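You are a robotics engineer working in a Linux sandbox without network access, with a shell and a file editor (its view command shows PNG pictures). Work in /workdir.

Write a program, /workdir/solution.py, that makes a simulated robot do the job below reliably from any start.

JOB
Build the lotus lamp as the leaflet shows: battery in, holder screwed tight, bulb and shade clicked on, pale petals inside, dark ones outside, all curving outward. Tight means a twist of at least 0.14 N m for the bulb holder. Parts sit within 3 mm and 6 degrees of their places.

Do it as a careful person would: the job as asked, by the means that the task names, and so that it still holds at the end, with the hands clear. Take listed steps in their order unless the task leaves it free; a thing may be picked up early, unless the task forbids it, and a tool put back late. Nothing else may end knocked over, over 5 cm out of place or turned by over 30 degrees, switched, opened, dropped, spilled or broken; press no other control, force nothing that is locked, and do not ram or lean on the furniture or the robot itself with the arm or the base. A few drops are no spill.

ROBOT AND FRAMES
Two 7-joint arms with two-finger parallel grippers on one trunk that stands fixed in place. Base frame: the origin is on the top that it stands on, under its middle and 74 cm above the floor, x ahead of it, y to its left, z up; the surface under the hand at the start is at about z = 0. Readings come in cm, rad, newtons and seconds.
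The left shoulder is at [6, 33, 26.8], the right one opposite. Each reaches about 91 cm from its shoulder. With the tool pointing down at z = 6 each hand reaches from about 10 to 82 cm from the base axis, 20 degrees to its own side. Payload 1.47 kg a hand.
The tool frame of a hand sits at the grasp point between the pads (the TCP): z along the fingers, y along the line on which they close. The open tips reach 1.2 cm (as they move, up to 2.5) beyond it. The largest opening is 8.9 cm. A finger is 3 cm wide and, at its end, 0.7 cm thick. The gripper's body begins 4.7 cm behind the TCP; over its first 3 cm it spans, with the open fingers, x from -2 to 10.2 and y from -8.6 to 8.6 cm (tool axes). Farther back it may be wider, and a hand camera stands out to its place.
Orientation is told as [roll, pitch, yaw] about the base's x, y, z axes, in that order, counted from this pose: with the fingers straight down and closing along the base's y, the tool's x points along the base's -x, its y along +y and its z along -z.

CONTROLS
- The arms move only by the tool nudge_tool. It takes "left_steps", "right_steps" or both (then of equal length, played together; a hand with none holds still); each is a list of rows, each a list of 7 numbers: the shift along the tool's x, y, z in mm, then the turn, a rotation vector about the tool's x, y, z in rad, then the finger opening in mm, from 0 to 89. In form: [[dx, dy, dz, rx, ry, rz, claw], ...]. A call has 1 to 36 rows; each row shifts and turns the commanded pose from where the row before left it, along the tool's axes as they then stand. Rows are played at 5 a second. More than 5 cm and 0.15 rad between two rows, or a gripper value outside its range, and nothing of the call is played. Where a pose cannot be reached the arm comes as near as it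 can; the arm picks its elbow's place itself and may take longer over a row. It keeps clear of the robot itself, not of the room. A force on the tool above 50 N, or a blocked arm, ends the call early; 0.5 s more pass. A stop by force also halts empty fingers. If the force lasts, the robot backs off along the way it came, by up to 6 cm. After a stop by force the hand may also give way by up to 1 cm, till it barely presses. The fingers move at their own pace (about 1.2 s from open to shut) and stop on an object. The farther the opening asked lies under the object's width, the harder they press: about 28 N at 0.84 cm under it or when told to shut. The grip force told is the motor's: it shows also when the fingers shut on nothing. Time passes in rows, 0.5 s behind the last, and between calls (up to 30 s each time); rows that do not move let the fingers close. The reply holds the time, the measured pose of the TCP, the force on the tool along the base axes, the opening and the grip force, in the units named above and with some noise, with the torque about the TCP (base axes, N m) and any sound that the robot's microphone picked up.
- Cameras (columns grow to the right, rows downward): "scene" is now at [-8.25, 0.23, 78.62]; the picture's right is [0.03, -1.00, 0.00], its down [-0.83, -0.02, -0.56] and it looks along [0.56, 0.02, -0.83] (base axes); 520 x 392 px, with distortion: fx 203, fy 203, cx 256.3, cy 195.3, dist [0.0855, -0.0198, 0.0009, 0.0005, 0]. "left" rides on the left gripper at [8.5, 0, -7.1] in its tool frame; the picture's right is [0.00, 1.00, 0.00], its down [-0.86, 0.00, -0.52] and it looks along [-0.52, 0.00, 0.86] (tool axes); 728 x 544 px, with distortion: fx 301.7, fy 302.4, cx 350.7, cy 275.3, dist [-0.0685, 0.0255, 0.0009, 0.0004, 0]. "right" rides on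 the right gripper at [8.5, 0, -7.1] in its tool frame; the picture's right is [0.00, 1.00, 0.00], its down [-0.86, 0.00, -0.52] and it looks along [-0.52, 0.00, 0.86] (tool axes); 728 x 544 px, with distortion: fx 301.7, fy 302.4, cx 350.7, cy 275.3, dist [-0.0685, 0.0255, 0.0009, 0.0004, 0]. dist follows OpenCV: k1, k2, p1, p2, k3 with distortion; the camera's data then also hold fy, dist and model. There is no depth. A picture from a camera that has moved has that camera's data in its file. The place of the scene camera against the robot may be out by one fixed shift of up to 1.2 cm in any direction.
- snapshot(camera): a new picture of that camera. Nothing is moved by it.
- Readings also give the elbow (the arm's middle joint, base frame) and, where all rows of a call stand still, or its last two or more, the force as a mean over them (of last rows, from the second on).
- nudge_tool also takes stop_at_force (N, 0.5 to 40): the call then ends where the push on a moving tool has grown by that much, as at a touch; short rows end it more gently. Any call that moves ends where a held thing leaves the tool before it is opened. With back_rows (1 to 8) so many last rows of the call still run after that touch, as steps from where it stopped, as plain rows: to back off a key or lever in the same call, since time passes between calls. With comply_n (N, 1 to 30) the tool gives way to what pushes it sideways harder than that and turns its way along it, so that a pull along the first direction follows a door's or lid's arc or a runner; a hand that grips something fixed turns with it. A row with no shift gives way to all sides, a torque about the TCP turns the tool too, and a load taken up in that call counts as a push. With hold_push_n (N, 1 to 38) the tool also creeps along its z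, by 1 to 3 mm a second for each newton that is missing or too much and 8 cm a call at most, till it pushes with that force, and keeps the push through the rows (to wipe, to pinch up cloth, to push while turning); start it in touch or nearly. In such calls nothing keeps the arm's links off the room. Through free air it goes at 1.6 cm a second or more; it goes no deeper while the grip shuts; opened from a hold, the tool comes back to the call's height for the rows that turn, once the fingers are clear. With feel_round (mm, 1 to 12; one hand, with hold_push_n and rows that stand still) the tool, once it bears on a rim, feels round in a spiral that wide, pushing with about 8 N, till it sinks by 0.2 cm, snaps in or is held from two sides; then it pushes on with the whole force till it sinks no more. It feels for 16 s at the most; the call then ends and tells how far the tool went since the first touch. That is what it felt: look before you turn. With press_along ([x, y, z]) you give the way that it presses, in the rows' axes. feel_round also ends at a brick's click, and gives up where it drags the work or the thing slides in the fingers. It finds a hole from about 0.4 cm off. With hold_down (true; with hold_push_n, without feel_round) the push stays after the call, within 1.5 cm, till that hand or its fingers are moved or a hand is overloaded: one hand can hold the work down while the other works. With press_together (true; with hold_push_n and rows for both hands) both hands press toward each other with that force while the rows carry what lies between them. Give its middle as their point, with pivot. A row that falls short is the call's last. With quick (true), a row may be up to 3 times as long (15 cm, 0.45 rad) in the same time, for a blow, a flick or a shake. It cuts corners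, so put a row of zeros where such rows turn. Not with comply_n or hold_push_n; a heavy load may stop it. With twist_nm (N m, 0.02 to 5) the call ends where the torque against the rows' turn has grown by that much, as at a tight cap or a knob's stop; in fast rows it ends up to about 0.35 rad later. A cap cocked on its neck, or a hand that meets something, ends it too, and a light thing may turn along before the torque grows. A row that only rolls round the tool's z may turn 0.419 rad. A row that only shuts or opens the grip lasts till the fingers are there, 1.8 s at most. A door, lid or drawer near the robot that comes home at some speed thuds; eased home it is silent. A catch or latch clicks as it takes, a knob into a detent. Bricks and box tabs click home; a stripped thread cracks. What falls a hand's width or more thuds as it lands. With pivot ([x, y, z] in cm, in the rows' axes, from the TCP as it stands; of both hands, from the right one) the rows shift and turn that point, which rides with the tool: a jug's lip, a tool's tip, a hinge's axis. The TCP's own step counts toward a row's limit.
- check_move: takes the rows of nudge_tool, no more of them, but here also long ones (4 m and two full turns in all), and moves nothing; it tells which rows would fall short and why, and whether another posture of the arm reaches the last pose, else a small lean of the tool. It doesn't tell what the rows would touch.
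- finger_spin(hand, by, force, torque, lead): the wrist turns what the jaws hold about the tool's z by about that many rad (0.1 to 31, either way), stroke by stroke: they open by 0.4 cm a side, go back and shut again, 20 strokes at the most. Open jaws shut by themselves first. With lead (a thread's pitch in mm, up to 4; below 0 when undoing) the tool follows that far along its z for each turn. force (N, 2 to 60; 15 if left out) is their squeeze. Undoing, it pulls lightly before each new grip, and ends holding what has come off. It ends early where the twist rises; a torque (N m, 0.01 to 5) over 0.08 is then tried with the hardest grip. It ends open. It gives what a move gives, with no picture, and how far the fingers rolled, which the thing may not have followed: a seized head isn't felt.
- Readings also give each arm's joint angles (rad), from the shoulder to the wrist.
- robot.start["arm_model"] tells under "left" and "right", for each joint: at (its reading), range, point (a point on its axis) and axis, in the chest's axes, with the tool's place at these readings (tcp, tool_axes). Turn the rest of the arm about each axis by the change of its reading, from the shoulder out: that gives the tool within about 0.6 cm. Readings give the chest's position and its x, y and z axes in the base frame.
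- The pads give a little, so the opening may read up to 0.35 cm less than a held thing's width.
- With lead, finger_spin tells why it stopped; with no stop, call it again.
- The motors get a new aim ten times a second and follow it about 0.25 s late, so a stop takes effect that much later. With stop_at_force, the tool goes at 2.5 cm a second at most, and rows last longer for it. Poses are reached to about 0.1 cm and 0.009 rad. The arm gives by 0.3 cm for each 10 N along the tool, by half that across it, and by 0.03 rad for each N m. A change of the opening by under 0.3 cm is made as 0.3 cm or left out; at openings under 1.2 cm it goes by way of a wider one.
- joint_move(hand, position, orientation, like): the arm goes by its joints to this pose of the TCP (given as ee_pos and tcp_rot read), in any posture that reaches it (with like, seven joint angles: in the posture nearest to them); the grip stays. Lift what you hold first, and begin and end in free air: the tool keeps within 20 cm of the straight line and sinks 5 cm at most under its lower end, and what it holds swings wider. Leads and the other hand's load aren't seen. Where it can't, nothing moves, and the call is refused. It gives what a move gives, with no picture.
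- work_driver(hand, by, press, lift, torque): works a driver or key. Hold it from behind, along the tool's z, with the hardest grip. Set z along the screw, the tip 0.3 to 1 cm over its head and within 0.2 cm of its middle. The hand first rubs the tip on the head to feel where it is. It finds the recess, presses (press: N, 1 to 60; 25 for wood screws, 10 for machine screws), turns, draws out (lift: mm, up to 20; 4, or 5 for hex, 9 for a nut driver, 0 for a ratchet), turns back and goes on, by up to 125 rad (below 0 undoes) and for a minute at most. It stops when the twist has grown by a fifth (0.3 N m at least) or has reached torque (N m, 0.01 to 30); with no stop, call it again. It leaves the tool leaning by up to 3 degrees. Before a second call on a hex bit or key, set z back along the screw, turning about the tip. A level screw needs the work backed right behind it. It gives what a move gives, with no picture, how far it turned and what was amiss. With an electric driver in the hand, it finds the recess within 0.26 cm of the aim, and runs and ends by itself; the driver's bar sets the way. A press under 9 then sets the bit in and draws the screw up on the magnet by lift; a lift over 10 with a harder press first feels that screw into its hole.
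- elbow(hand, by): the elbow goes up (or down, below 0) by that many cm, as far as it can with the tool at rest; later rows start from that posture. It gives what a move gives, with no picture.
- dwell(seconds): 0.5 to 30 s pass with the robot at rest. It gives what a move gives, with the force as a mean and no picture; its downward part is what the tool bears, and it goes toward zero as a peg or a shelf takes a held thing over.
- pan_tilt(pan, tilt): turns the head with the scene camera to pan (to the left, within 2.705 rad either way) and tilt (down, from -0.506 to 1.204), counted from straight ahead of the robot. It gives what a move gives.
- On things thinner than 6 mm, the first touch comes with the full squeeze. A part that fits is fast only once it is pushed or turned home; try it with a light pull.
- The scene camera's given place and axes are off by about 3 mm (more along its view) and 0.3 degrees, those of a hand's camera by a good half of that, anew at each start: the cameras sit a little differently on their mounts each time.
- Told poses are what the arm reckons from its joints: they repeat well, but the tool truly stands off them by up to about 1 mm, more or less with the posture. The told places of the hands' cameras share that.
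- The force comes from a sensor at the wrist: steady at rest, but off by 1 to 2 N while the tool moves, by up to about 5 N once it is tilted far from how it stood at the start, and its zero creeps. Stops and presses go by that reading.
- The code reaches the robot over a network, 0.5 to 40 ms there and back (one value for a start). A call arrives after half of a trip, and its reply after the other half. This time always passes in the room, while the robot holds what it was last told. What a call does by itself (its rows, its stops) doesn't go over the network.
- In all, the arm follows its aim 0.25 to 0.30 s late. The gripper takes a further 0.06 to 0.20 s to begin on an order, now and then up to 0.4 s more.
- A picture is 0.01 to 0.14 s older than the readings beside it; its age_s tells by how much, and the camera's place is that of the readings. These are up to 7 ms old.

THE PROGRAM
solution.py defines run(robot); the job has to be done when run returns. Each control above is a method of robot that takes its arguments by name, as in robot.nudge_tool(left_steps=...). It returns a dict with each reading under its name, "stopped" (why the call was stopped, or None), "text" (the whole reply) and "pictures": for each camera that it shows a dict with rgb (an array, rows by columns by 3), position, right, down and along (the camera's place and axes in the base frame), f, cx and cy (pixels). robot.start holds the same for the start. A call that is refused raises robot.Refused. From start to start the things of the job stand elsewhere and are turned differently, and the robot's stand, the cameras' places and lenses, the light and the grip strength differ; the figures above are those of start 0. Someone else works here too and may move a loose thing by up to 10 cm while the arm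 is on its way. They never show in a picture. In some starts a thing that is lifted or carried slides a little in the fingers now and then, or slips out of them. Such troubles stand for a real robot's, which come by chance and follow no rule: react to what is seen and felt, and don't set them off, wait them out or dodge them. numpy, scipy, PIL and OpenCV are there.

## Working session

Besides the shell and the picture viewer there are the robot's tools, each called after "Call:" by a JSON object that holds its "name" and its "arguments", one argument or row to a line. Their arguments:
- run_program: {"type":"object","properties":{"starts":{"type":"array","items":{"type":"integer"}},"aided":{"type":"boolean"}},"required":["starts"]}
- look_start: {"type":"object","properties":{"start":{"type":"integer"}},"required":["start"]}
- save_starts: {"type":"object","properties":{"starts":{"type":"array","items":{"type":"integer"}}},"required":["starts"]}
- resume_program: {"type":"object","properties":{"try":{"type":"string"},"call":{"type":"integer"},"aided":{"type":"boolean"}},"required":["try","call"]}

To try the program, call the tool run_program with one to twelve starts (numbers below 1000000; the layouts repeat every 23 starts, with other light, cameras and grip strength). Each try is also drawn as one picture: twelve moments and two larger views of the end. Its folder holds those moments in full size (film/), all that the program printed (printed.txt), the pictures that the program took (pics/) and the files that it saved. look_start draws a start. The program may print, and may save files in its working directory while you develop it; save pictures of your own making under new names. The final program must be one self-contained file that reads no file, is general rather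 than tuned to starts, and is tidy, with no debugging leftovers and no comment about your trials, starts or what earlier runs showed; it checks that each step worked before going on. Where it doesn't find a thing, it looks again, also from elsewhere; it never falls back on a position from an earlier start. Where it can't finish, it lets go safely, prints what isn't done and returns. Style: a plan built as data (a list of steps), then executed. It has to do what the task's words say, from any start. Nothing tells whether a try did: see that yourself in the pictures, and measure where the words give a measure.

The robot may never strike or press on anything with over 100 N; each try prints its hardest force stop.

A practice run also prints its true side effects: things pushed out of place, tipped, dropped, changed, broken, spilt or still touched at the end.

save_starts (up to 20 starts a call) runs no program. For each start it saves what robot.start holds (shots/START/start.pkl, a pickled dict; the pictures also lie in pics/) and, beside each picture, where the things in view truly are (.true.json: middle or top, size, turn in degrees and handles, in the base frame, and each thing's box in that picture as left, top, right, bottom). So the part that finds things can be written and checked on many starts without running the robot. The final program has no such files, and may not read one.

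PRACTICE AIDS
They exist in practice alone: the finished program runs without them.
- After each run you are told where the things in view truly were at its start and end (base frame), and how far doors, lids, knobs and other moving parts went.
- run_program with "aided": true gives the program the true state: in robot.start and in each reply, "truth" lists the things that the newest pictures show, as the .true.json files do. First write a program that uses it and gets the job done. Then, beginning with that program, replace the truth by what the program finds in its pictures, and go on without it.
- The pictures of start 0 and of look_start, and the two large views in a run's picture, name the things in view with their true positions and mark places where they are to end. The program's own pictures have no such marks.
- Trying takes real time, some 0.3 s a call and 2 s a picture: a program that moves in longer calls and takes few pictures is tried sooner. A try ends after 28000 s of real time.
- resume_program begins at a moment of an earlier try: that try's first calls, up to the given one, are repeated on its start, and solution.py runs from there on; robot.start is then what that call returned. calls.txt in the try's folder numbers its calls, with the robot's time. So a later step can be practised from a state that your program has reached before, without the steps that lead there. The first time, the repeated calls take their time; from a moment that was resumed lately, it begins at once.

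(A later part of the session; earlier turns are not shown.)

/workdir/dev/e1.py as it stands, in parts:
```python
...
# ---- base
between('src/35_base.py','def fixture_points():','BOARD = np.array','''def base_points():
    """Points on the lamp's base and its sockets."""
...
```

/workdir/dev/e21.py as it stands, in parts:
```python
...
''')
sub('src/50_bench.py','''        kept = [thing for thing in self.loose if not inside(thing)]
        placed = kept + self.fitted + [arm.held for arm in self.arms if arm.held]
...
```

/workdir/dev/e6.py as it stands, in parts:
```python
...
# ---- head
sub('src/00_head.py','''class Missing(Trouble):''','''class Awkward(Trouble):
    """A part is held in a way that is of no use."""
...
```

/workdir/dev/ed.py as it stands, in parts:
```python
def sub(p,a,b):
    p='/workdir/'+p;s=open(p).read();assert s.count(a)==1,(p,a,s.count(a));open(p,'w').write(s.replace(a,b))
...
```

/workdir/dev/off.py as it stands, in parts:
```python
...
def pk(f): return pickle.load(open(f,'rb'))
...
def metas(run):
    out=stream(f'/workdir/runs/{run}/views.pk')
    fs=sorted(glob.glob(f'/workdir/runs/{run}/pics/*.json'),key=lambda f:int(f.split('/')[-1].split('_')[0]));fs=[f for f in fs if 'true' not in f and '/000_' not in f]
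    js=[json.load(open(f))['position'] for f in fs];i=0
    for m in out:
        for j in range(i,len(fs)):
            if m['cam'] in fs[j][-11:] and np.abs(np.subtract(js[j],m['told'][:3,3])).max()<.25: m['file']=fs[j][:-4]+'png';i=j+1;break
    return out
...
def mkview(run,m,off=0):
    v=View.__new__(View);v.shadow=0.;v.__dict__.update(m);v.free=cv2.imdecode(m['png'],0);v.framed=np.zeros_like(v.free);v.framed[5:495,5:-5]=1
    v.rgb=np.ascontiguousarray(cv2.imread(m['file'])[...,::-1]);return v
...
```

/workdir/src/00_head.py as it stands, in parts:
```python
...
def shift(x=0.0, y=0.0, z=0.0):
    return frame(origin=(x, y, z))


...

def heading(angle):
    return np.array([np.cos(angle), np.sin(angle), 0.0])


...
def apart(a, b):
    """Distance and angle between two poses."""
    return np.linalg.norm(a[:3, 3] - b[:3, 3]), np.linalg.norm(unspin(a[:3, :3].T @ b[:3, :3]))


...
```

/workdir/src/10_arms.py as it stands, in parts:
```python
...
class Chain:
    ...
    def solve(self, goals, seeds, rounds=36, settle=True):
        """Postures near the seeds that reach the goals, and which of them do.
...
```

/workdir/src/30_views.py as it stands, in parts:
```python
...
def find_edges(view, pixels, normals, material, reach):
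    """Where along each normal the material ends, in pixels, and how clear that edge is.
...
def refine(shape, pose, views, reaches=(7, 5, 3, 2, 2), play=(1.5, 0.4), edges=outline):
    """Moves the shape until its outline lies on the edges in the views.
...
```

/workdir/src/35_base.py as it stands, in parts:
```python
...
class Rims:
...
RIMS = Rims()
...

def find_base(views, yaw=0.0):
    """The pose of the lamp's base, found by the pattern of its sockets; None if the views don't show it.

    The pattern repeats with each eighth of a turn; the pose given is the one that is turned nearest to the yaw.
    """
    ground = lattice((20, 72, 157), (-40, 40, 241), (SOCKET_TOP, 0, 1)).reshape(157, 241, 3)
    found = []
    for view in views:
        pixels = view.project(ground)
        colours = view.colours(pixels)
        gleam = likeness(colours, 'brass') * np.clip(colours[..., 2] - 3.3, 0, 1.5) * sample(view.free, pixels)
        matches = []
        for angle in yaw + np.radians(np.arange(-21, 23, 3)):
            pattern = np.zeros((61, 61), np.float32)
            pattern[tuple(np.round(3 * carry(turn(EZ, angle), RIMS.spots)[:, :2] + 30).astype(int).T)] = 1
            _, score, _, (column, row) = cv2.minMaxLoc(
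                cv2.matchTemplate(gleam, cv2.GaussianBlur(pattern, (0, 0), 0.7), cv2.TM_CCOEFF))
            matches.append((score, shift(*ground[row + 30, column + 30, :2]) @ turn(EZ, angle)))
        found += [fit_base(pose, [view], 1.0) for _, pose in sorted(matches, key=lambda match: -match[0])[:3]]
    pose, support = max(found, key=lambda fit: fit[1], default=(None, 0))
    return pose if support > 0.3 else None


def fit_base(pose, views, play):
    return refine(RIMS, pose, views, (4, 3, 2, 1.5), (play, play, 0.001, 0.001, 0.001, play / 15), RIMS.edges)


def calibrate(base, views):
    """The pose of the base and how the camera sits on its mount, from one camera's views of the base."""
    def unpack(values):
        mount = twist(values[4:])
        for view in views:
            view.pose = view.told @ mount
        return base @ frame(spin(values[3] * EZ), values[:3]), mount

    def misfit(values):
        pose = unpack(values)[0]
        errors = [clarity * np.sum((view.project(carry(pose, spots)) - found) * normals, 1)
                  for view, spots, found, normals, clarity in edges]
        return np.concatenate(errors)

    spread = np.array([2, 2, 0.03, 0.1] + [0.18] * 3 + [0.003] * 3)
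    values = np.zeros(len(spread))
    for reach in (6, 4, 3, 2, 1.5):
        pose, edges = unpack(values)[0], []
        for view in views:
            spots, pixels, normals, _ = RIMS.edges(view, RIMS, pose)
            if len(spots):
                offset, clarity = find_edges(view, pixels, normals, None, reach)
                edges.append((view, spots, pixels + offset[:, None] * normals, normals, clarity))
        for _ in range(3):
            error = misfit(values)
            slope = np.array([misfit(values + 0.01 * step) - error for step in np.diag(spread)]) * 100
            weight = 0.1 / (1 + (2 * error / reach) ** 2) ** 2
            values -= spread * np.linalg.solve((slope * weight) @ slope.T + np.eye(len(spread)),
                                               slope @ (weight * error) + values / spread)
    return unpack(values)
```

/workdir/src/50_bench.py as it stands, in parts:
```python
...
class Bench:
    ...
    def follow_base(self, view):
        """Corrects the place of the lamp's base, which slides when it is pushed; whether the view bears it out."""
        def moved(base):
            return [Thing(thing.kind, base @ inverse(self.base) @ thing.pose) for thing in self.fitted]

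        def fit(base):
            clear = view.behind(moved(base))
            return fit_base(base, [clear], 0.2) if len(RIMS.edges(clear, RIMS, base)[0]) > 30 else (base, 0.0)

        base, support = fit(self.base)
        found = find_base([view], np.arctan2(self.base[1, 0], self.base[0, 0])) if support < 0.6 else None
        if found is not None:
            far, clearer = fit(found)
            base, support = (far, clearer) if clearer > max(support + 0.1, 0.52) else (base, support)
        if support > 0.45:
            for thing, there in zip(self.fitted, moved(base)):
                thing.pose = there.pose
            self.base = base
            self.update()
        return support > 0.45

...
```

```bash
cd /workdir/dev; cat > e25.py <<'E'
from ed import sub
sub('src/35_base.py','''    values = np.zeros(len(spread))
    for reach in (6, 4, 3, 2, 1.5):
        pose, edges = unpack(values)[0], []
        for view in views:
            spots, pixels, normals, _ = RIMS.edges(view, RIMS, pose)
            if len(spots):
                offset, clarity = find_edges(view, pixels, normals, None, reach)
                edges.append((view, spots, pixels + offset[:, None] * normals, normals, clarity))
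        for _ in range(3):
            error = misfit(values)
            slope = np.array([misfit(values + 0.01 * step) - error for step in np.diag(spread)]) * 100
            weight = 0.1 / (1 + (2 * error / reach) ** 2) ** 2
            values -= spread * np.linalg.solve((slope * weight) @ slope.T + np.eye(len(spread)),
                                               slope @ (weight * error) + values / spread)
    return unpack(values)
''','''    values, poses = np.zeros(len(spread)), [find_base([view], np.arctan2(base[1, 0], base[0, 0])) for view in views]
    for reach, scale in ((4, 20), (4, 2), (3, 1.5), (2, 1), (1.5, 0.75)):
        edges = []
        for view, pose in zip(views, poses):
            if pose is not None:
                spots, pixels, normals, _ = RIMS.edges(view, RIMS, pose)
                offset, clarity = find_edges(view, pixels, normals, None, reach)
                edges.append((view, spots, pixels + offset[:, None] * normals, normals, clarity))
        for _ in range(3):
            error = misfit(values)
            slope = np.array([misfit(values + 0.01 * step) - error for step in np.diag(spread)]) * 100
            weight = 0.1 / (1 + (error / scale) ** 2) ** 2
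            values -= spread * np.linalg.solve((slope * weight) @ slope.T + np.eye(len(spread)),
                                               slope @ (weight * error) + values / spread)
        poses = [unpack(values)[0]] * len(views)
    return unpack(values)
''')
E
cat ed.py; python3 e25.py; cat > t_52.py <<'E'
from off import *
runs=sys.argv[1:] or [r.split('/')[-1] for r in sorted(glob.glob('/workdir/runs/0[34]*')) if glob.glob(r+'/cal.pk')]
for run in runs:
    try: b,c=pk(f'/workdir/runs/{run}/cal.pk');ms=metas(run)[:6]
    except Exception as e: print(run,e);continue
    out=[]
    for h in ('left','right'):
        vs=[mkview(run,m) for m in ms if m['cam']==h and 'file' in m]
        if len(vs)!=3: out.append('n/a');continue
        for v in vs: v.pose=v.told
        b0=shift(*np.round(b[:3,3]))@shift(.3,-.3)
        own=[find_base([v]) for v in vs]
        sup0=[0 if p is None else fit_base(p,[v],.2)[1] for p,v in zip(own,vs)]
        nb,m=calibrate(b0,vs)
        sup=[refine(RIMS,nb,[v],(1.5,),(.001,.001),RIMS.edges)[1] for v in vs]
        out.append(f'{h[0]} b{nb[:2,3]} t{m[:3,3]} dt{np.linalg.norm((m-c[h][0])[:3,3]):.2f} own{np.round(sup0,2)} s{np.round(sup,2)}')
    print(run[:3],run[9:].ljust(4),*out)
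E
time python3 t_52.py 2>&1 | cut -c1-220
```

```text
def sub(p,a,b):
    p='/workdir/'+p;s=open(p).read();assert s.count(a)==1,(p,a,s.count(a));open(p,'w').write(s.replace(a,b))
def between(p,a,b,new):
    p='/workdir/'+p;s=open(p).read();i=s.index(a);j=s.index(b,i+1) if b else len(s);open(p,'w').write(s[:i]+new+s[j:])
030 0    l b[43.99 -3.06] t[-0.08  0.02  0.01] dt0.00 own[0.76 0.79 0.75] s[0.76 0.79 0.75] r b[44.05 -2.92] t[0.18 0.1  0.18] dt0.00 own[0.78 0.82 0.77] s[0.84 0.86 0.85]
030 12   l b[44.06  1.91] t[-0.03  0.13 -0.01] dt0.00 own[0.72 0.73 0.71] s[0.71 0.74 0.71] r b[44.06  2.01] t[-0.12  0.09 -0.11] dt0.00 own[0.81 0.81 0.81] s[0.9  0.9  0.91]
030 19   l b[43.97 -3.  ] t[-0.01  0.16 -0.11] dt0.00 own[0.76 0.76 0.76] s[0.91 0.91 0.92] r b[43.87 -3.06] t[ 0.05 -0.05 -0.07] dt0.00 own[0.91 0.9  0.91] s[0.92 0.9  0.91]
030 2    l b[44.03 -3.1 ] t[ 0.22  0.17 -0.01] dt0.00 own[0.82 0.81 0.87] s[0.86 0.87 0.86] r b[44.11 -3.02] t[-0.05  0.06 -0.32] dt0.00 own[0.55 0.51 0.55] s[0.79 0.8  0.76]
030 3    l b[44.06  2.01] t[ 0.22 -0.12 -0.12] dt0.00 own[0.9  0.88 0.91] s[0.91 0.9  0.92] r b[43.99  2.02] t[-0.08  0.1  -0.1 ] dt0.00 own[0.69 0.69 0.68] s[0.7  0.72 0.7 ]
030 5    l b[43.9  -2.96] t[ 0.19  0.01 -0.28] dt0.00 own[0.59 0.6  0.64] s[0.79 0.8  0.78] r b[43.96 -3.11] t[0.1  0.08 0.02] dt0.00 own[0.91 0.89 0.91] s[0.9  0.89 0.91]
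030 6    l b[44.08  1.92] t[-0.04 -0.03  0.3 ] dt0.00 own[0.59 0.6  0.55] s[0.9  0.9  0.89] r b[44.04  2.04] t[-0.16 -0.04 -0.49] dt0.00 own[0.47 0.43 0.41] s[0.91 0.88 0.89]
030 8    l b[43.94  2.05] t[-0.   -0.04 -0.23] dt0.00 own[0.75 0.71 0.72] s[0.86 0.86 0.85] r b[43.99  1.9 ] t[0.17 0.05 0.21] dt0.00 own[0.73 0.76 0.73] s[0.84 0.86 0.86]
036 101  l b[43.93  2.  ] t[-0.11 -0.15 -0.26] dt0.00 own[0.78 0.75 0.78] s[0.92 0.9  0.9 ] r b[44.03  1.94] t[ 0.02 -0.01 -0.02] dt0.00 own[0.9  0.9  0.91] s[0.9  0.9  0.91]
036 102  l b[44.02  1.87] t[-0.    0.09  0.15] dt0.00 own[0.84 0.85 0.83] s[0.88 0.88 0.87] r b[44.08  1.97] t[ 0.23  0.06 -0.1 ] dt0.00 own[0.78 0.82 0.82] s[0.86 0.86 0.87]
036 103  l b[44.04  2.04] t[-0.05  0.01  0.12] dt0.00 own[0.82 0.83 0.8 ] s[0.87 0.88 0.85] r b[43.99  2.  ] t[-0.04 -0.11 -0.34] dt0.00 own[0.63 0.63 0.65] s[0.89 0.89 0.9 ]
036 105  l b[44.02  1.95] t[ 0.    0.06 -0.05] dt0.00 own[0.84 0.84 0.83] s[0.86 0.87 0.84] r b[43.99  2.08] t[ 0.11 -0.03 -0.09] dt0.00 own[0.84 0.85 0.86] s[0.86 0.87 0.87]
036 106  l b[43.97  2.02] t[ 0.01  0.14 -0.27] dt0.00 own[0.55 0.53 0.59] s[0.91 0.89 0.91] r b[44.03  1.89] t[0.07 0.1  0.36] dt0.00 own[0.55 0.59 0.55] s[0.86 0.88 0.88]
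036 107  l b[44.12  1.96] t[ 0.07 -0.05 -0.26] dt0.00 own[0.7  0.65 0.75] s[0.87 0.86 0.87] r b[44.04  2.16] t[ 0.19  0.07 -0.29] dt0.00 own[0.6  0.57 0.59] s[0.88 0.87 0.89]
036 108  l b[43.97  2.01] t[ 0.13 -0.02  0.14] dt0.00 own[0.67 0.74 0.65] s[0.76 0.8  0.74] r b[43.98  2.01] t[ 0.13 -0.04 -0.14] dt0.00 own[0.86 0.85 0.83] s[0.9  0.89 0.89]
036 109  l b[43.98  1.95] t[ 0.05 -0.09 -0.1 ] dt0.00 own[0.87 0.85 0.87] s[0.88 0.87 0.88] r b[44.04  1.99] t[ 0.09  0.11 -0.18] dt0.00 own[0.69 0.67 0.71] s[0.83 0.84 0.85]
037 110  l b[43.95  1.92] t[-0.15 -0.07 -0.31] dt0.00 own[0.64 0.62 0.71] s[0.91 0.89 0.91] r b[44.    1.94] t[ 0.08  0.2  -0.21] dt0.00 own[0.6  0.54 0.61] s[0.84 0.83 0.85]
037 112  l b[44.03 -3.07] t[-0.12  0.12  0.07] dt0.00 own[0.8  0.82 0.81] s[0.81 0.82 0.81] r b[43.94 -3.03] t[-0.19  0.19 -0.4 ] dt0.00 own[0.42 0.42 0.4 ] s[0.87 0.88 0.87]
037 113  l b[44.02  2.02] t[ 0.11  0.07 -0.2 ] dt0.00 own[0.67 0.64 0.67] s[0.76 0.78 0.74] r b[44.03  1.98] t[-0.02  0.13 -0.04] dt0.00 own[0.84 0.82 0.84] s[0.85 0.86 0.87]
037 114  l b[44.05  2.08] t[ 0.09  0.03 -0.07] dt0.00 own[0.82 0.81 0.83] s[0.84 0.85 0.84] r b[43.98  1.99] t[ 0.12  0.01 -0.32] dt0.00 own[0.58 0.58 0.58] s[0.91 0.9  0.92]
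037 93   l b[43.97  1.93] t[ 0.09  0.08 -0.2 ] dt0.00 own[0.71 0.66 0.67] s[0.85 0.85 0.84] r b[44.29  2.02] t[0.12 0.01 0.13] dt0.00 own[0.75 0.78 0.8 ] s[0.83 0.85 0.84]
037 96   l b[44.07  2.02] t[ 0.06  0.25 -0.04] dt0.00 own[0.76 0.76 0.8 ] s[0.88 0.87 0.87] r b[43.99  1.96] t[ 0.11 -0.06 -0.23] dt0.00 own[0.77 0.75 0.75] s[0.9  0.89 0.89]
037 99   l b[43.92 -2.93] t[-0.07 -0.03 -0.3 ] dt0.00 own[0.62 0.61 0.63] s[0.76 0.77 0.74] r b[44.03 -3.  ] t[-0.16 -0.04 -0.15] dt0.00 own[0.83 0.82 0.84] s[0.89 0.88 0.9 ]
038 117  l b[43.97 -3.06] t[ 0.11  0.17 -0.18] dt0.00 own[0.67 0.64 0.66] s[0.91 0.9  0.91] r b[44.15 -3.03] t[-0.01  0.09  0.  ] dt0.00 own[0.89 0.89 0.9 ] s[0.9  0.9  0.91]
038 124  l b[44.11  1.97] t[ 0.19  0.11 -0.49] dt0.00 own[0.36 0.37 0.38] s[0.82 0.82 0.81] r b[44.05  2.06] t[-0.04 -0.05 -0.05] dt0.00 own[0.85 0.87 0.87] s[0.86 0.87 0.87]
038 125  l b[44.    2.04] t[ 0.1   0.03 -0.35] dt0.00 own[0.53 0.54 0.5 ] s[0.83 0.85 0.84] r b[44.14  1.97] t[-0.22  0.08 -0.25] dt0.00 own[0.61 0.56 0.64] s[0.76 0.77 0.78]
038 135  l b[43.92 -3.03] t[-0.02  0.02 -0.26] dt0.00 own[0.67 0.62 0.64] s[0.87 0.86 0.86] r b[43.98 -3.18] t[ 0.02  0.14 -0.38] dt0.00 own[0.46 0.45 0.43] s[0.82 0.85 0.83]
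039 116  l b[44.04  2.04] t[-0.01  0.08  0.07] dt0.00 own[0.91 0.89 0.91] s[0.91 0.89 0.91] r b[43.98  2.04] t[-0.02  0.19 -0.17] dt0.00 own[0.71 0.59 0.66] s[0.89 0.86 0.9 ]
039 117  l b[43.98 -3.06] t[ 0.1   0.17 -0.18] dt0.00 own[0.66 0.64 0.64] s[0.91 0.9  0.91] r b[44.16 -3.04] t[-0.    0.08 -0.  ] dt0.00 own[0.9  0.88 0.9 ] s[0.89 0.9  0.91]
039 119  l b[44.    1.93] t[-0.14 -0.22  0.21] dt0.00 own[0.52 0.56 0.52] s[0.85 0.84 0.83] r b[44.05  1.92] t[ 0.16 -0.01 -0.3 ] dt0.00 own[0.62 0.63 0.6 ] s[0.91 0.9  0.91]
039 124  l b[44.11  1.97] t[ 0.19  0.11 -0.49] dt0.00 own[0.36 0.37 0.38] s[0.82 0.82 0.81] r b[44.05  2.06] t[-0.03 -0.04 -0.05] dt0.00 own[0.86 0.87 0.87] s[0.86 0.88 0.87]
039 125  l b[44.    2.06] t[ 0.09  0.04 -0.35] dt0.00 own[0.5  0.51 0.56] s[0.83 0.84 0.84] r b[44.13  1.96] t[-0.22  0.09 -0.26] dt0.00 own[0.6  0.57 0.59] s[0.76 0.79 0.78]
039 135  l b[43.93 -3.05] t[-0.02  0.01 -0.26] dt0.00 own[0.67 0.63 0.67] s[0.87 0.87 0.87] r b[43.99 -3.18] t[ 0.02  0.14 -0.37] dt0.00 own[0.46 0.44 0.45] s[0.82 0.84 0.83]
040 116  l b[44.03  2.03] t[0.   0.08 0.07] dt0.00 own[0.91 0.9  0.91] s[0.91 0.89 0.91] r b[43.97  2.05] t[-0.02  0.21 -0.15] dt0.00 own[0.63 0.72 0.65] s[0.88 0.87 0.89]
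040 117  l b[43.98 -3.06] t[ 0.09  0.17 -0.18] dt0.00 own[0.66 0.64 0.65] s[0.91 0.9  0.91] r b[44.16 -3.04] t[-0.   0.1 -0. ] dt0.00 own[0.89 0.89 0.9 ] s[0.9  0.9  0.91]
040 119  l b[44.01  1.9 ] t[-0.14 -0.24  0.21] dt0.00 own[0.51 0.53 0.52] s[0.84 0.85 0.84] r b[44.06  1.95] t[ 0.13 -0.02 -0.31] dt0.00 own[0.59 0.62 0.61] s[0.91 0.9  0.92]
040 121  l b[43.95  1.98] t[ 0.    0.   -0.18] dt0.00 own[0.77 0.75 0.79] s[0.89 0.88 0.88] r b[44.08  2.01] t[-0.01 -0.05 -0.07] dt0.00 own[0.88 0.86 0.88] s[0.87 0.87 0.89]
040 124  l b[44.1   1.99] t[ 0.17  0.12 -0.49] dt0.00 own[0.36 0.36 0.38] s[0.82 0.81 0.81] r b[44.05  2.06] t[-0.03 -0.05 -0.05] dt0.00 own[0.86 0.87 0.87] s[0.86 0.87 0.87]
040 125  l b[44.01  2.04] t[ 0.11  0.03 -0.34] dt0.00 own[0.53 0.45 0.6 ] s[0.83 0.8  0.83] r b[44.11  1.96] t[-0.22  0.09 -0.25] dt0.00 own[0.61 0.54 0.59] s[0.77 0.78 0.78]
040 126  l b[43.96  2.  ] t[-0.07 -0.02  0.17] dt0.00 own[0.75 0.78 0.76] s[0.9  0.89 0.89] r b[44.02  1.95] t[-0.11  0.04 -0.28] dt0.00 own[0.58 0.56 0.57] s[0.74 0.76 0.74]
040 129  l b[44.03  1.95] t[-0.12  0.02 -0.09] dt0.00 own[0.87 0.83 0.87] s[0.9  0.88 0.89] r b[44.09  1.91] t[-0.18  0.08  0.07] dt0.00 own[0.74 0.79 0.76] s[0.75 0.79 0.77]
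Traceback (most recent call last):
  File "/workdir/dev/t_52.py", line 14, in <module>
    nb,m=calibrate(b0,vs)
         ~~~~~~~~~^^^^^^^
  File "/workdir/src/35_base.py", line 121, in calibrate
    error = misfit(values)
  File "/workdir/src/35_base.py", line 109, in misfit
    return np.concatenate(errors)
           ~~~~~~~~~~~~~~^^^^^^^^
ValueError: need at least one array to concatenate
real	0m21.093s
user	0m19.506s
sys	0m0.208s
```

```bash
cd /workdir/dev; cat > e26.py <<'E'
from ed import sub
sub('src/35_base.py','''    values, poses = np.zeros(len(spread)), [find_base([view], np.arctan2(base[1, 0], base[0, 0])) for view in views]
''','''    values, poses = np.zeros(len(spread)), [find_base([view], yaw_of(base), 0.15) for view in views]
    poses = [base if pose is None or apart(pose, base)[0] > 2 else pose for pose in poses]
''')
sub('src/35_base.py','''            if pose is not None:
                spots, pixels, normals, _ = RIMS.edges(view, RIMS, pose)
''','''            spots, pixels, normals, _ = RIMS.edges(view, RIMS, pose)
            if len(spots):
''')
sub('src/35_base.py','def find_base(views, yaw=0.0):','def find_base(views, yaw=0.0, least=0.3):')
sub('src/35_base.py','return pose if support > 0.3 else None','return pose if support > least else None')
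sub('src/50_bench.py','find_base([view], np.arctan2(self.base[1, 0], self.base[0, 0]))','find_base([view], yaw_of(self.base))')
sub('src/00_head.py','def heading(','''def yaw_of(pose):
    return np.arctan2(pose[1, 0], pose[0, 0])


def heading(''')
E
python3 e26.py; python3 t_52.py $(cd ../runs; ls -d 040_start13* 044* 045*) 2>&1 | cut -c1-220; sed -n 1,60p ../src/00_head.py
```

```text
040 130  l b[43.91  1.95] t[ 0.   -0.02 -0.28] dt0.00 own[0.64 0.59 0.57] s[0.76 0.76 0.71] r b[44.02  1.85] t[ 0.17  0.23 -0.7 ] dt0.78 own[0 0 0] s[0.86 0.86 0.86]
040 135  l b[43.93 -3.06] t[-0.02  0.01 -0.28] dt0.00 own[0.66 0.59 0.65] s[0.88 0.85 0.87] r b[43.99 -3.19] t[ 0.02  0.13 -0.37] dt0.00 own[0.47 0.44 0.45] s[0.83 0.84 0.84]
044 1002 l b[44.16  2.03] t[-0.   -0.05 -0.37] dt0.00 own[0.56 0.51 0.56] s[0.73 0.74 0.71] r b[43.95  2.11] t[ 0.08  0.15 -0.13] dt0.00 own[0.72 0.71 0.73] s[0.81 0.84 0.84]
044 117  l b[43.97 -3.06] t[ 0.11  0.16 -0.17] dt0.00 own[0.66 0.64 0.67] s[0.91 0.89 0.91] r b[44.15 -3.04] t[-0.    0.09 -0.  ] dt0.00 own[0.9  0.88 0.91] s[0.9  0.89 0.91]
044 125  l b[44.01  2.04] t[ 0.09  0.02 -0.35] dt0.00 own[0.53 0.47 0.53] s[0.84 0.81 0.84] r b[44.12  1.95] t[-0.22  0.09 -0.27] dt0.00 own[0.59 0.53 0.6 ] s[0.77 0.79 0.77]
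044 139  l b[43.98  1.85] t[-0.04 -0.02 -0.31] dt0.00 own[0.63 0.61 0.61] s[0.86 0.85 0.85] r b[44.09  2.06] t[ 0.06 -0.08 -0.13] dt0.00 own[0.84 0.82 0.83] s[0.86 0.86 0.86]
045 231  l b[44.1   1.96] t[ 0.16  0.12 -0.27] dt0.00 own[0.54 0.54 0.56] s[0.72 0.74 0.71] r b[44.03  2.04] t[-0.13  0.09  0.03] dt0.00 own[0.86 0.88 0.87] s[0.86 0.88 0.87]
045 232  l b[44.11 -3.07] t[ 0.08 -0.01 -0.31] dt0.00 own[0.58 0.58 0.65] s[0.9  0.88 0.9 ] r b[44.09 -2.99] t[-0.21  0.04 -0.33] dt0.00 own[0.57 0.51 0.55] s[0.84 0.84 0.85]
045 233  l b[44.    2.05] t[-0.21 -0.02 -0.4 ] dt0.00 own[0.53 0.5  0.51] s[0.92 0.91 0.91] r b[43.95  2.05] t[-0.09  0.18 -0.19] dt0.00 own[0.6  0.62 0.66] s[0.92 0.91 0.92]
045 235  l b[44.03 -2.96] t[ 0.14 -0.01 -0.21] dt0.00 own[0.72 0.79 0.73] s[0.88 0.86 0.89] r b[43.98 -3.  ] t[0.06 0.18 0.09] dt0.00 own[0.83 0.84 0.84] s[0.82 0.84 0.84]
045 236  l b[43.96  1.97] t[-0.02  0.05 -0.01] dt0.00 own[0.82 0.83 0.83] s[0.82 0.84 0.83] r b[43.99  1.93] t[ 0.16  0.16 -0.56] dt0.00 own[0.33 0.33 0.34] s[0.89 0.89 0.89]
045 239  l b[44.01  1.95] t[-0.02  0.02 -0.14] dt0.00 own[0.77 0.75 0.78] s[0.84 0.84 0.82] r b[44.06  2.03] t[-0.12 -0.01 -0.33] dt0.00 own[0.56 0.55 0.61] s[0.81 0.84 0.84]
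045 240  l b[43.99  1.87] t[-0.24 -0.18 -0.42] dt0.54 own[0.56 0.59 0.61] s[0.9 0.9 0.9] r b[44.1   1.97] t[ 0.04 -0.   -0.18] dt0.00 own[0.76 0.72 0.74] s[0.84 0.83 0.85]
045 241  l b[44.06  1.95] t[ 0.07 -0.04 -0.35] dt0.00 own[0.58 0.53 0.56] s[0.75 0.76 0.74] r b[44.05  2.04] t[ 0.03  0.18 -0.4 ] dt0.00 own[0.43 0.38 0.42] s[0.87 0.84 0.87]
045 244  l b[43.97  2.01] t[-0.06  0.07 -0.16] dt0.00 own[0.76 0.75 0.78] s[0.9  0.89 0.9 ] r b[44.01  1.98] t[-0.14 -0.03 -0.29] dt0.00 own[0.64 0.61 0.68] s[0.9  0.89 0.91]
045 245  l b[44.03  2.08] t[-0.06  0.11  0.22] dt0.00 own[0.77 0.79 0.75] s[0.88 0.88 0.87] r b[43.98  1.91] t[ 0.09  0.1  -0.04] dt0.00 own[0.86 0.83 0.86] s[0.87 0.87 0.89]
045 249  l b[44.04 -3.05] t[ 0.1  -0.05 -0.36] dt0.00 own[0.57 0.55 0.59] s[0.87 0.86 0.86] r b[44.06 -2.94] t[ 0.09  0.15 -0.13] dt0.00 own[0.74 0.72 0.75] s[0.89 0.89 0.89]
045 250  l b[44.09 -3.03] t[-0.02  0.13  0.12] dt0.00 own[0.89 0.88 0.88] s[0.9  0.89 0.89] r b[43.96 -3.04] t[-0.01  0.06 -0.16] dt0.00 own[0.74 0.71 0.73] s[0.81 0.82 0.81]
"""Builds the lotus lamp with two arms, from parts that lie scattered over the board.

Lengths are in cm, angles in rad, and a pose is a 4 x 4 matrix in the base frame.
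"""
import copy
import functools
import itertools
from dataclasses import dataclass

import cv2
import numpy as np
from scipy import ndimage
from scipy.spatial import cKDTree
from scipy.spatial.distance import cdist
from scipy.spatial.transform import Rotation

cv2.setNumThreads(1)

# ---------------------------------------------------------------------------- geometry

EX, EY, EZ = np.eye(3)
FINGERS_DOWN = np.diag([-1.0, 1.0, -1.0])


class Trouble(Exception):
    """An attempt failed; the step may be tried afresh."""


class Changed(Trouble):
    """Things near a spot are not as they were believed to be."""

    def __init__(self, message, spot):
        super().__init__(message)
        self.spot = spot


class Refusal(Trouble):
    """The robot has refused a call."""


class Awkward(Trouble):
    """A part is held in a way that is of no use."""


class Misfit(Trouble):
    """A part doesn't go into its place."""


class Missing(Trouble):
    """None of the known parts will do."""


def unit(v):
    v = np.asarray(v, float)
    return v / np.maximum(np.linalg.norm(v, axis=-1, keepdims=True), 1e-9)


def spin(vector):
    return Rotation.from_rotvec(vector).as_matrix()
```

```bash
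cd /workdir; sed -n 264,280p src/60_hands.py; grep -E "RES (drag|stock|pick |!!!!)|feel|stop_at_force': 6" runs/045_start232/log.txt | sed -E 's/ q\[[^]]*\]//g' | awk '/drag pale/{p=1} p' | head -14 | cut -c1-170; echo; grep -E "RES (drag|stock|pick |!!!!)|feel|stop_at_force': 6" runs/045_start240/log.txt | sed -E 's/ q\[[^]]*\]//g' | awk '/drag pale/{p=1} p' | head -14 | cut -c1-170;  echo; grep -E "RES (drag|stock|pick |!!!!)|feel|stop_at_force': 6" runs/045_start249/log.txt | sed -E 's/ q\[[^]]*\]//g' | awk '/drag dark/{p=1} p' | head -30 | cut -c1-170
```

```text
        return [ends[i] for i in np.argsort(costs[best])[:4]]

    def push(self, thing):
        """Pushes a part to a handier spot with the sides of the fingertips; whether there was a way."""
        bench, arm, plans, costs = self.bench, self.bench.arm_for(thing.middle), [], []
        for way in map(heading, np.arange(0, 6.2, np.pi / 6)):
            for pose, opening, length in self.strokes(thing, way) if way[0] > -0.1 or thing.middle[0] > 35 else ():
                repeats = sum(np.linalg.norm(pose[:3, 3] - spot) < 1.5 for spot in self.pushes)
                cost = 3 * repeats + 0.4 * (opening == 0) - self.prospect(arm, thing, length * way)
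                corner = shift(1.5, 0, tip_reach(opening))
                for lean, flip in itertools.product((0, 0.35), (0, np.pi)):
                    start, end = (pose @ shift(x) @ corner @ turn(EY, -lean) @ inverse(corner) @ turn(EZ, flip)
                                  for x in (-0.8, length))
                    plans.append(([shift(z=9) @ start, start, end], opening, pose[:3, 3], length * way))
                    costs.append(5 * (cost + lean) + arm.postures([start])[1].min())
        arm.other.rest()
        best = arm.choose([path for path, *_ in plans], np.array(costs), 12) if plans else None
RES drag pale petal [ 28.24 -28.42   0.91] n581
RES   feel short0.00 F[-0.6  0.1  3.3]
#587 t890.1 nudge R [26.7, -29.24, 3.88] [0.002, -0.354, -2.623] F[0.1, 0.5, 1.1] w0.0 g23.1 T0.02 {'stop_at_force': 6} stopped in row 3 (right hand): the force on the to
RES   feel short3.22 F[0.1 0.5 1.1]
RES stock [ 29.32 -27.8 ] [0, 0, 0, 0, 1, 8] cpu78 mem242
RES dragged True
RES drag pale petal [ 28.51 -28.32   1.04] n598
RES   feel short0.00 F[0.3 0.2 0.6]
#603 t915.6 nudge R [25.44, -33.33, 2.92] [0.002, 0.358, 1.047] F[0.3, 0.1, 0.6] w0.0 g21.9 T0.0 {'stop_at_force': 6} stopped in row 7 (right hand): the force on the tool
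RES   feel short2.01 F[0.3 0.1 0.6]
RES stock [ 29.13 -27.24] [0, 0, 0, 0, 1, 8] cpu81 mem242
RES dragged True
RES pick right pale petal [ 28.96 -27.5    1.17] w1.7/3.1 at[-0.19  1.93 -0.07] tilt0.09 m1.78 endFalse
RES   feel short0.00 F[0.6 0.4 0.6]

RES drag pale petal [ 27.46 -25.24   0.57] n652
RES   feel short0.00 F[0.  0.8 0.1]
#658 t1023.7 nudge R [24.8, -26.78, 3.0] [-0.002, -0.359, -2.622] F[-0.4, 0.8, 0.2] w2.99 g0.0 T0.03 {'stop_at_force': 6} stopped in row 6 (right hand): the force on the 
RES   feel short1.86 F[-0.4  0.8  0.2]
RES stock [ 28.33 -24.74] [0, 0, 0, 0, 1, 8] cpu104 mem254
RES dragged True
RES drag pale petal [ 27.78 -25.01   0.73] n669
RES   feel short0.00 F[-0.1  1.   0.4]
#674 t1050.8 nudge R [27.06, -25.06, 2.91] [0.002, -0.356, 3.14] F[-1.2, 0.7, 1.0] w0.0 g22.8 T0.06 {'stop_at_force': 6} stopped in row 12 (right hand): the force on the 
RES   feel short0.42 F[-1.2  0.7  1. ]
RES stock [ 29.03 -25.01] [0, 0, 0, 0, 1, 8] cpu107 mem254
RES dragged True
RES pick right pale petal [ 28.69 -24.93   1.14] w2.0/3.4 at[-0.44  1.02 -0.07] tilt0.00 m1.99 endFalse
RES   feel short0.00 F[0.  1.  0.3]

RES drag dark petal [58.06 37.15  1.33] n1033
RES   feel short0.00 F[-1.1 -0.1 -0.1]
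#1039 t1539.5 nudge L [58.81, 35.86, 3.5] [0.0, 0.0, 2.094] F[-0.9, -0.1, -0.1] w2.96 g0.2 T0.03 {'stop_at_force': 6} 
RES   feel short0.00 F[-0.9 -0.1 -0.1]
RES stock [56.81 39.32] [0, 0, 0, 0, 0, 1] cpu105 mem254
RES dragged True
RES drag dark petal [56.61 40.19  0.74] n1049
RES   feel short0.00 F[-0.7 -0.1  0.1]
#1054 t1564.7 nudge L [53.12, 42.2, 2.62] [-0.002, 0.0, -0.524] F[-0.6, 0.4, 0.0] w2.93 g0.0 T0.04 {'stop_at_force': 6} stopped in row 11 (left hand): the force on the to
RES   feel short0.84 F[-0.6  0.4  0. ]
RES stock [57.69 39.57] [0, 0, 0, 0, 0, 1] cpu109 mem254
RES dragged True
RES drag dark petal [58.42 39.04  1.01] n1064
RES   feel short0.00 F[-0.8 -0.1  0.2]
#1069 t1589.0 nudge L [62.27, 36.78, 3.47] [0.003, 0.004, -0.524] F[-0.8, -0.2, -0.2] w2.96 g0.0 T0.03 {'stop_at_force': 6} 
RES   feel short0.00 F[-0.8 -0.2 -0.2]
RES stock [57.34 39.66] [0, 0, 0, 0, 0, 1] cpu113 mem254
RES dragged True
RES drag dark petal [57.12 40.31  0.8 ] n1079
RES   feel short0.00 F[-0.8  0.1  0.1]
#1084 t1613.3 nudge L [61.78, 42.94, 2.59] [-0.002, 0.0, -2.616] F[-0.9, 0.0, 0.2] w3.04 g0.0 T0.03 {'stop_at_force': 6} 
RES   feel short0.00 F[-0.9  0.   0.2]
RES stock [56.04 39.68] [0, 0, 0, 0, 0, 1] cpu116 mem254
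RES dragged True
RES !!!! Missing no dark petal can be grasped 
RES stock [43.05 -2.99] [0, 0, 0, 0, 0, 1] cpu121 mem254
RES pick left dark petal [55.01 40.56  0.87] w1.9/3.3 at[ 0.4  -1.95  1.22] tilt0.00 m1.40 endFalse
RES   feel short0.04 F[-0.9  0.2  0.7]
RES   feel short0.00 F[-0.1  0.6  0.3]
RES   feel short0.59 F[1.1 1.1 1.1]
```

```bash
cd /workdir; cat src/20_shapes.py | sed -n 55,126p
```

```text
def turned(profile, around=20):
    """A round solid from (height, radius, material of the band up to there)."""
    circle = np.array([heading(angle) for angle in np.arange(around) * 2 * np.pi / around])
    return Shape([z * EZ + r * circle for z, r, _ in profile], [material for *_, material in profile[1:]])


def box_ring(centre, half_width, half_depth, normal=EY):
    return [centre + x * half_width * EX + y * half_depth * normal for x, y in ((1, 1), (-1, 1), (-1, -1), (1, -1))]


class Petal(Shape):
    """A petal: z runs from the end of its tab toward the tip, x across, and the blade bends toward y."""

    TAB = 2.42
    STATIONS = (0, 0.1, 0.2, 0.3, 0.4, 0.5, 0.6, 0.7, 0.8, 0.88, 0.95, 1)
    WIDTHS = (0.51, 0.72, 0.87, 0.975, 1, 0.99, 0.935, 0.83, 0.67, 0.49, 0.29, 0.09)

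    def __init__(self, material, rise, bend, half_width):
        self.material, self.rise, self.bend, self.half_width = material, rise, bend, half_width
        rings = [box_ring(0 * EZ, 0, 0), box_ring(0 * EZ, 0.8, 0.4), box_ring(self.TAB * EZ, 0.8, 0.4)]
        for share, width in zip(self.STATIONS, self.WIDTHS):
            section = self.section(share)
            rings.append(box_ring(section[:3, 3], width * half_width, 0.175, section[:3, 1]))
        super().__init__(rings + [box_ring(section[:3, 3], 0, 0)], ['tab'] * 3 + [material] * len(self.STATIONS))

    def section(self, share):
        """The frame on the blade's midline, at this share of the way from its root to its tip."""
        return aim((0, 1.49 * self.bend * np.cos(1.49 * share), self.rise), EX,
                   (0, 0.08 + self.bend * np.sin(1.49 * share), self.TAB + share * self.rise))


PALE, DARK = Petal('pale', 9.0, 2.46, 2.22), Petal('dark', 10.2, 4.2, 2.7)
BATTERY = turned([(0, 0, None), (0, 1.52, 'steel'), (0.6, 1.52, 'steel'), (2.8, 1.52, 'blue'), (3.4, 1.52, 'steel'),
                  (3.4, 0, 'steel')])
HOLDER = turned([(0, 0, None), (0, 2.4, 'black'), (3.1, 2.4, 'black'), (3.1, 1.78, 'black'), (3.9, 1.78, 'brass'),
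                 (3.9, 0.52, 'brass'), (3.9, 0, 'black')])
BULB = turned([(0, 0, None), (0, 0.4, 'steel'), (0.8, 0.4, 'steel'), (0.8, 0.81, 'white'), (1.95, 0.81, 'white'),
               (2.4, 0.98, 'flame'), (2.9, 0.99, 'flame'), (3.7, 0.65, 'flame'), (4.57, 0.18, 'flame'),
               (4.57, 0, 'flame')], 14)
SHADE = turned([(0, 0, None), (0, 1.92, 'steel'), (0, 2.26, 'white'), (5.82, 2.26, 'white'), (6.6, 1.35, 'white'),
                (6.6, 0, 'white')], 24)


def hand_boxes(width):
    """Boxes (low corner, high corner) round the fingers, the gripper's body and the camera, in the tool frame."""
    tip, half = tip_reach(width), width / 2
    finger = np.array([[(-1.5, 0, -4), (1.5, 0.7, 0)], [(-0.9, 0.7, -4), (0.9, 1.25, -0.8)],
                       [(-1.5, 0.2, -6.3), (1.5, 1.9, -4)], [(-1.2, 1.9, -7.5), (1.2, 3.3, -4.7)],
                       [(-1.2, 3.3, -9), (1.2, 5, -5.6)]]) + (0, half, tip)
    body = [[(-2.6, -5.6, -7.7), (2.6, 5.6, -4.7)], [(-4, -5.6, -16), (4, 5.6, -7.2)], [(5.5, -2.4, -11), (10.4, 2.4, -5.6)]]
    return np.r_[finger, np.sort(finger * (1, -1, 1), 1), body]


def box_gaps(boxes, points):
    """Each point's distance from the nearest box; below zero inside."""
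    over = np.maximum(boxes[:, 0] - points[..., None, :], points[..., None, :] - boxes[:, 1])
    return (np.linalg.norm(np.maximum(over, 0), axis=-1) + np.minimum(over.max(-1), 0)).min(-1)


def sweep(boxes, points, margin):
    """How far the boxes go along x until they come within the margin of each point in their way, and until they are past it."""
    over = np.maximum(boxes[:, 0] - points[:, None], points[:, None] - boxes[:, 1])
    point, box = np.nonzero(over[..., 1:].max(-1) < margin)
    return points[point, 0] - boxes[box, 1, 0] - margin, points[point, 0] - boxes[box, 0, 0] + margin


def box_corners(boxes):
    return np.stack([boxes[:, pick, (0, 1, 2)] for pick in itertools.product((0, 1), repeat=3)], 1)
```

```bash
cd /workdir; grep -n -A32 "def drag" dev/src_run030/*.py | cut -c1-170 | head -60; grep -l "RES drag " runs/*/log.txt | head -30; ls dev/e*.py | tr '\n' ' '; grep -l "def push" dev/e*.py
```

```text
runs/038_start117/log.txt
runs/038_start124/log.txt
runs/038_start125/log.txt
runs/038_start135/log.txt
runs/039_start116/log.txt
runs/039_start117/log.txt
runs/039_start119/log.txt
runs/039_start124/log.txt
runs/039_start125/log.txt
runs/039_start135/log.txt
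runs/040_start119/log.txt
runs/045_start231/log.txt
runs/045_start232/log.txt
runs/045_start233/log.txt
runs/045_start236/log.txt
runs/045_start239/log.txt
runs/045_start240/log.txt
runs/045_start241/log.txt
runs/045_start249/log.txt
runs/045_start250/log.txt
dev/e1.py dev/e10.py dev/e11.py dev/e12.py dev/e13.py dev/e14.py dev/e15.py dev/e16.py dev/e17.py dev/e18.py dev/e19.py dev/e2.py dev/e20.py dev/e21.py dev/e22.py dev/e23.py dev/e24.py dev/e25.py dev/e26.py dev/e3.py dev/e4.py dev/e5.py dev/e6.py dev/e7.py dev/e8.py dev/e9.py dev/ed.py dev/e20.py
dev/e22.py
```

```bash
cd /workdir; for r in runs/038_start117 runs/038_start135 runs/039_start124; do echo $r; grep -E "RES (drag|stock|pick |!!!!|  bear)" $r/log.txt | cut -c1-120 | awk '/drag /{p=1} p' | head -14; done; grep -n -B2 -A28 "def drag" dev/e1[5-9].py | cut -c1-190 | tail -45
```

```text
runs/038_start117
RES drag dark petal [52.93  9.55  1.66] n52
RES stock [50.77  8.3 ] [1, 1, 1, 1, 8, 8] cpu46 mem244
RES dragged True
RES drag pale petal [ 28.42 -28.43   1.08] n66
RES stock [ 27.17 -30.59] [1, 1, 1, 1, 8, 8] cpu52 mem244
RES dragged True
RES drag dark petal [52.91  9.58  1.49] n82
RES stock [50.74  8.33] [1, 1, 1, 1, 8, 8] cpu60 mem244
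RES dragged True
runs/038_start135
RES drag dark petal [46.64 24.53  2.61] n52
RES stock [45.39 26.69] [1, 1, 1, 1, 8, 8] cpu43 mem243
RES dragged True
RES drag dark petal [52.75 35.34  3.02] n65
RES stock [50.25 39.67] [1, 1, 1, 1, 8, 8] cpu54 mem243
RES dragged True
RES drag dark petal [33.28 13.83  2.27] n78
RES stock [37.61 11.33] [1, 1, 1, 1, 8, 9] cpu61 mem243
RES dragged True
runs/039_start124
RES drag dark petal [37.12 44.41  1.18] n54
RES stock [34.62 48.74] [1, 1, 1, 1, 8, 8] cpu52 mem244
RES dragged True
RES drag dark petal [35.39 48.97  0.6 ] n69
RES stock [32.89 48.97] [1, 1, 1, 1, 8, 8] cpu55 mem244
RES dragged True
RES drag dark petal [32.57 48.88  0.66] n85
RES stock [30.07 48.88] [1, 1, 1, 1, 8, 8] cpu58 mem244
RES dragged True
RES drag dark petal [29.63 48.91  0.67] n101
RES stock [27.13 48.91] [1, 1, 1, 1, 8, 8] cpu62 mem244
RES dragged True
dev/e18.py-44-
dev/e18.py-45-''')
dev/e18.py:46:sub(F,'''    def put_down(self, arm):''','''    def drag(self, thing):
dev/e18.py-47-        """Drags a part to a handier spot, with the shut fingertips pressing on it; whether there was a way."""
dev/e18.py-48-        bench, arm, solids = self.bench, self.bench.arm_for(thing.middle), self.bench.solids(thing)
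dev/e18.py-49-        moves = [length * heading(angle) for length in (2.5, 5) for angle in np.arange(0, 6.2, np.pi / 6)]
dev/e18.py-50-        move = max(moves, key=lambda move: self.prospect(arm, thing, move))
dev/e18.py-51-        spot = carry(thing.pose, thing.kind.shape.section(0.35)[:3, 3]) if thing.kind.is_petal else thing.middle
dev/e18.py-52-        spot[2] = thing.points[cdist([spot[:2]], thing.points[:, :2])[0] < 1, 2].max(initial=spot[2])
dev/e18.py-53-        solids, paths, costs = solids[np.linalg.norm(solids - spot, axis=1) < 25], [], []
dev/e18.py-54-        for yaw, lean in itertools.product(np.arange(0, 6.2, np.pi / 6), (0, 0.45, -0.45)):
dev/e18.py-55-            pose = tool_pose(spot, yaw=yaw) @ turn(EX, lean) @ shift(z=-tip_reach(0))
dev/e18.py-56-            path = [shift(z=8) @ pose, pose, shift(*move) @ pose]
dev/e18.py-57-            if min(box_gaps(hand_boxes(0), carry(inverse(stop), solids)).min(initial=9) for stop in path) > 0.3:
dev/e18.py-58-                paths.append(path)
dev/e18.py-59-                costs.append(2 * abs(lean) + arm.postures(path[1:])[1].min(1).max())
dev/e18.py-60-        arm.other.rest()
dev/e18.py-61-        best = arm.choose(paths, np.array(costs), 8, opening=0) if paths else None
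dev/e18.py-62-        if best is None:
dev/e18.py-63-            return False
dev/e18.py-64-        above, pose, _ = paths[best]
dev/e18.py-65-        self.failures, bench.fresh = [], False
dev/e18.py-66-        arm.slide(shift(z=3) @ pose, must=True)
dev/e18.py-67-        arm.feel(shift(z=-0.8) @ pose, 3, 2)
dev/e18.py-68-        arm.slide(shift(*move) @ arm.target, step=0.25, hold_push_n=4, press_along=(-pose[2, :3]).tolist())
dev/e18.py-69-        arm.target = arm.pose
dev/e18.py-70-        arm.slide(shift(z=2) @ arm.target, shift(*move) @ above, step=1.5)
dev/e18.py-71-        bench.search(thing.middle + move)
dev/e18.py-72-        return True
dev/e18.py-73-
dev/e18.py-74-    def prospect(self, arm, thing, move):
```

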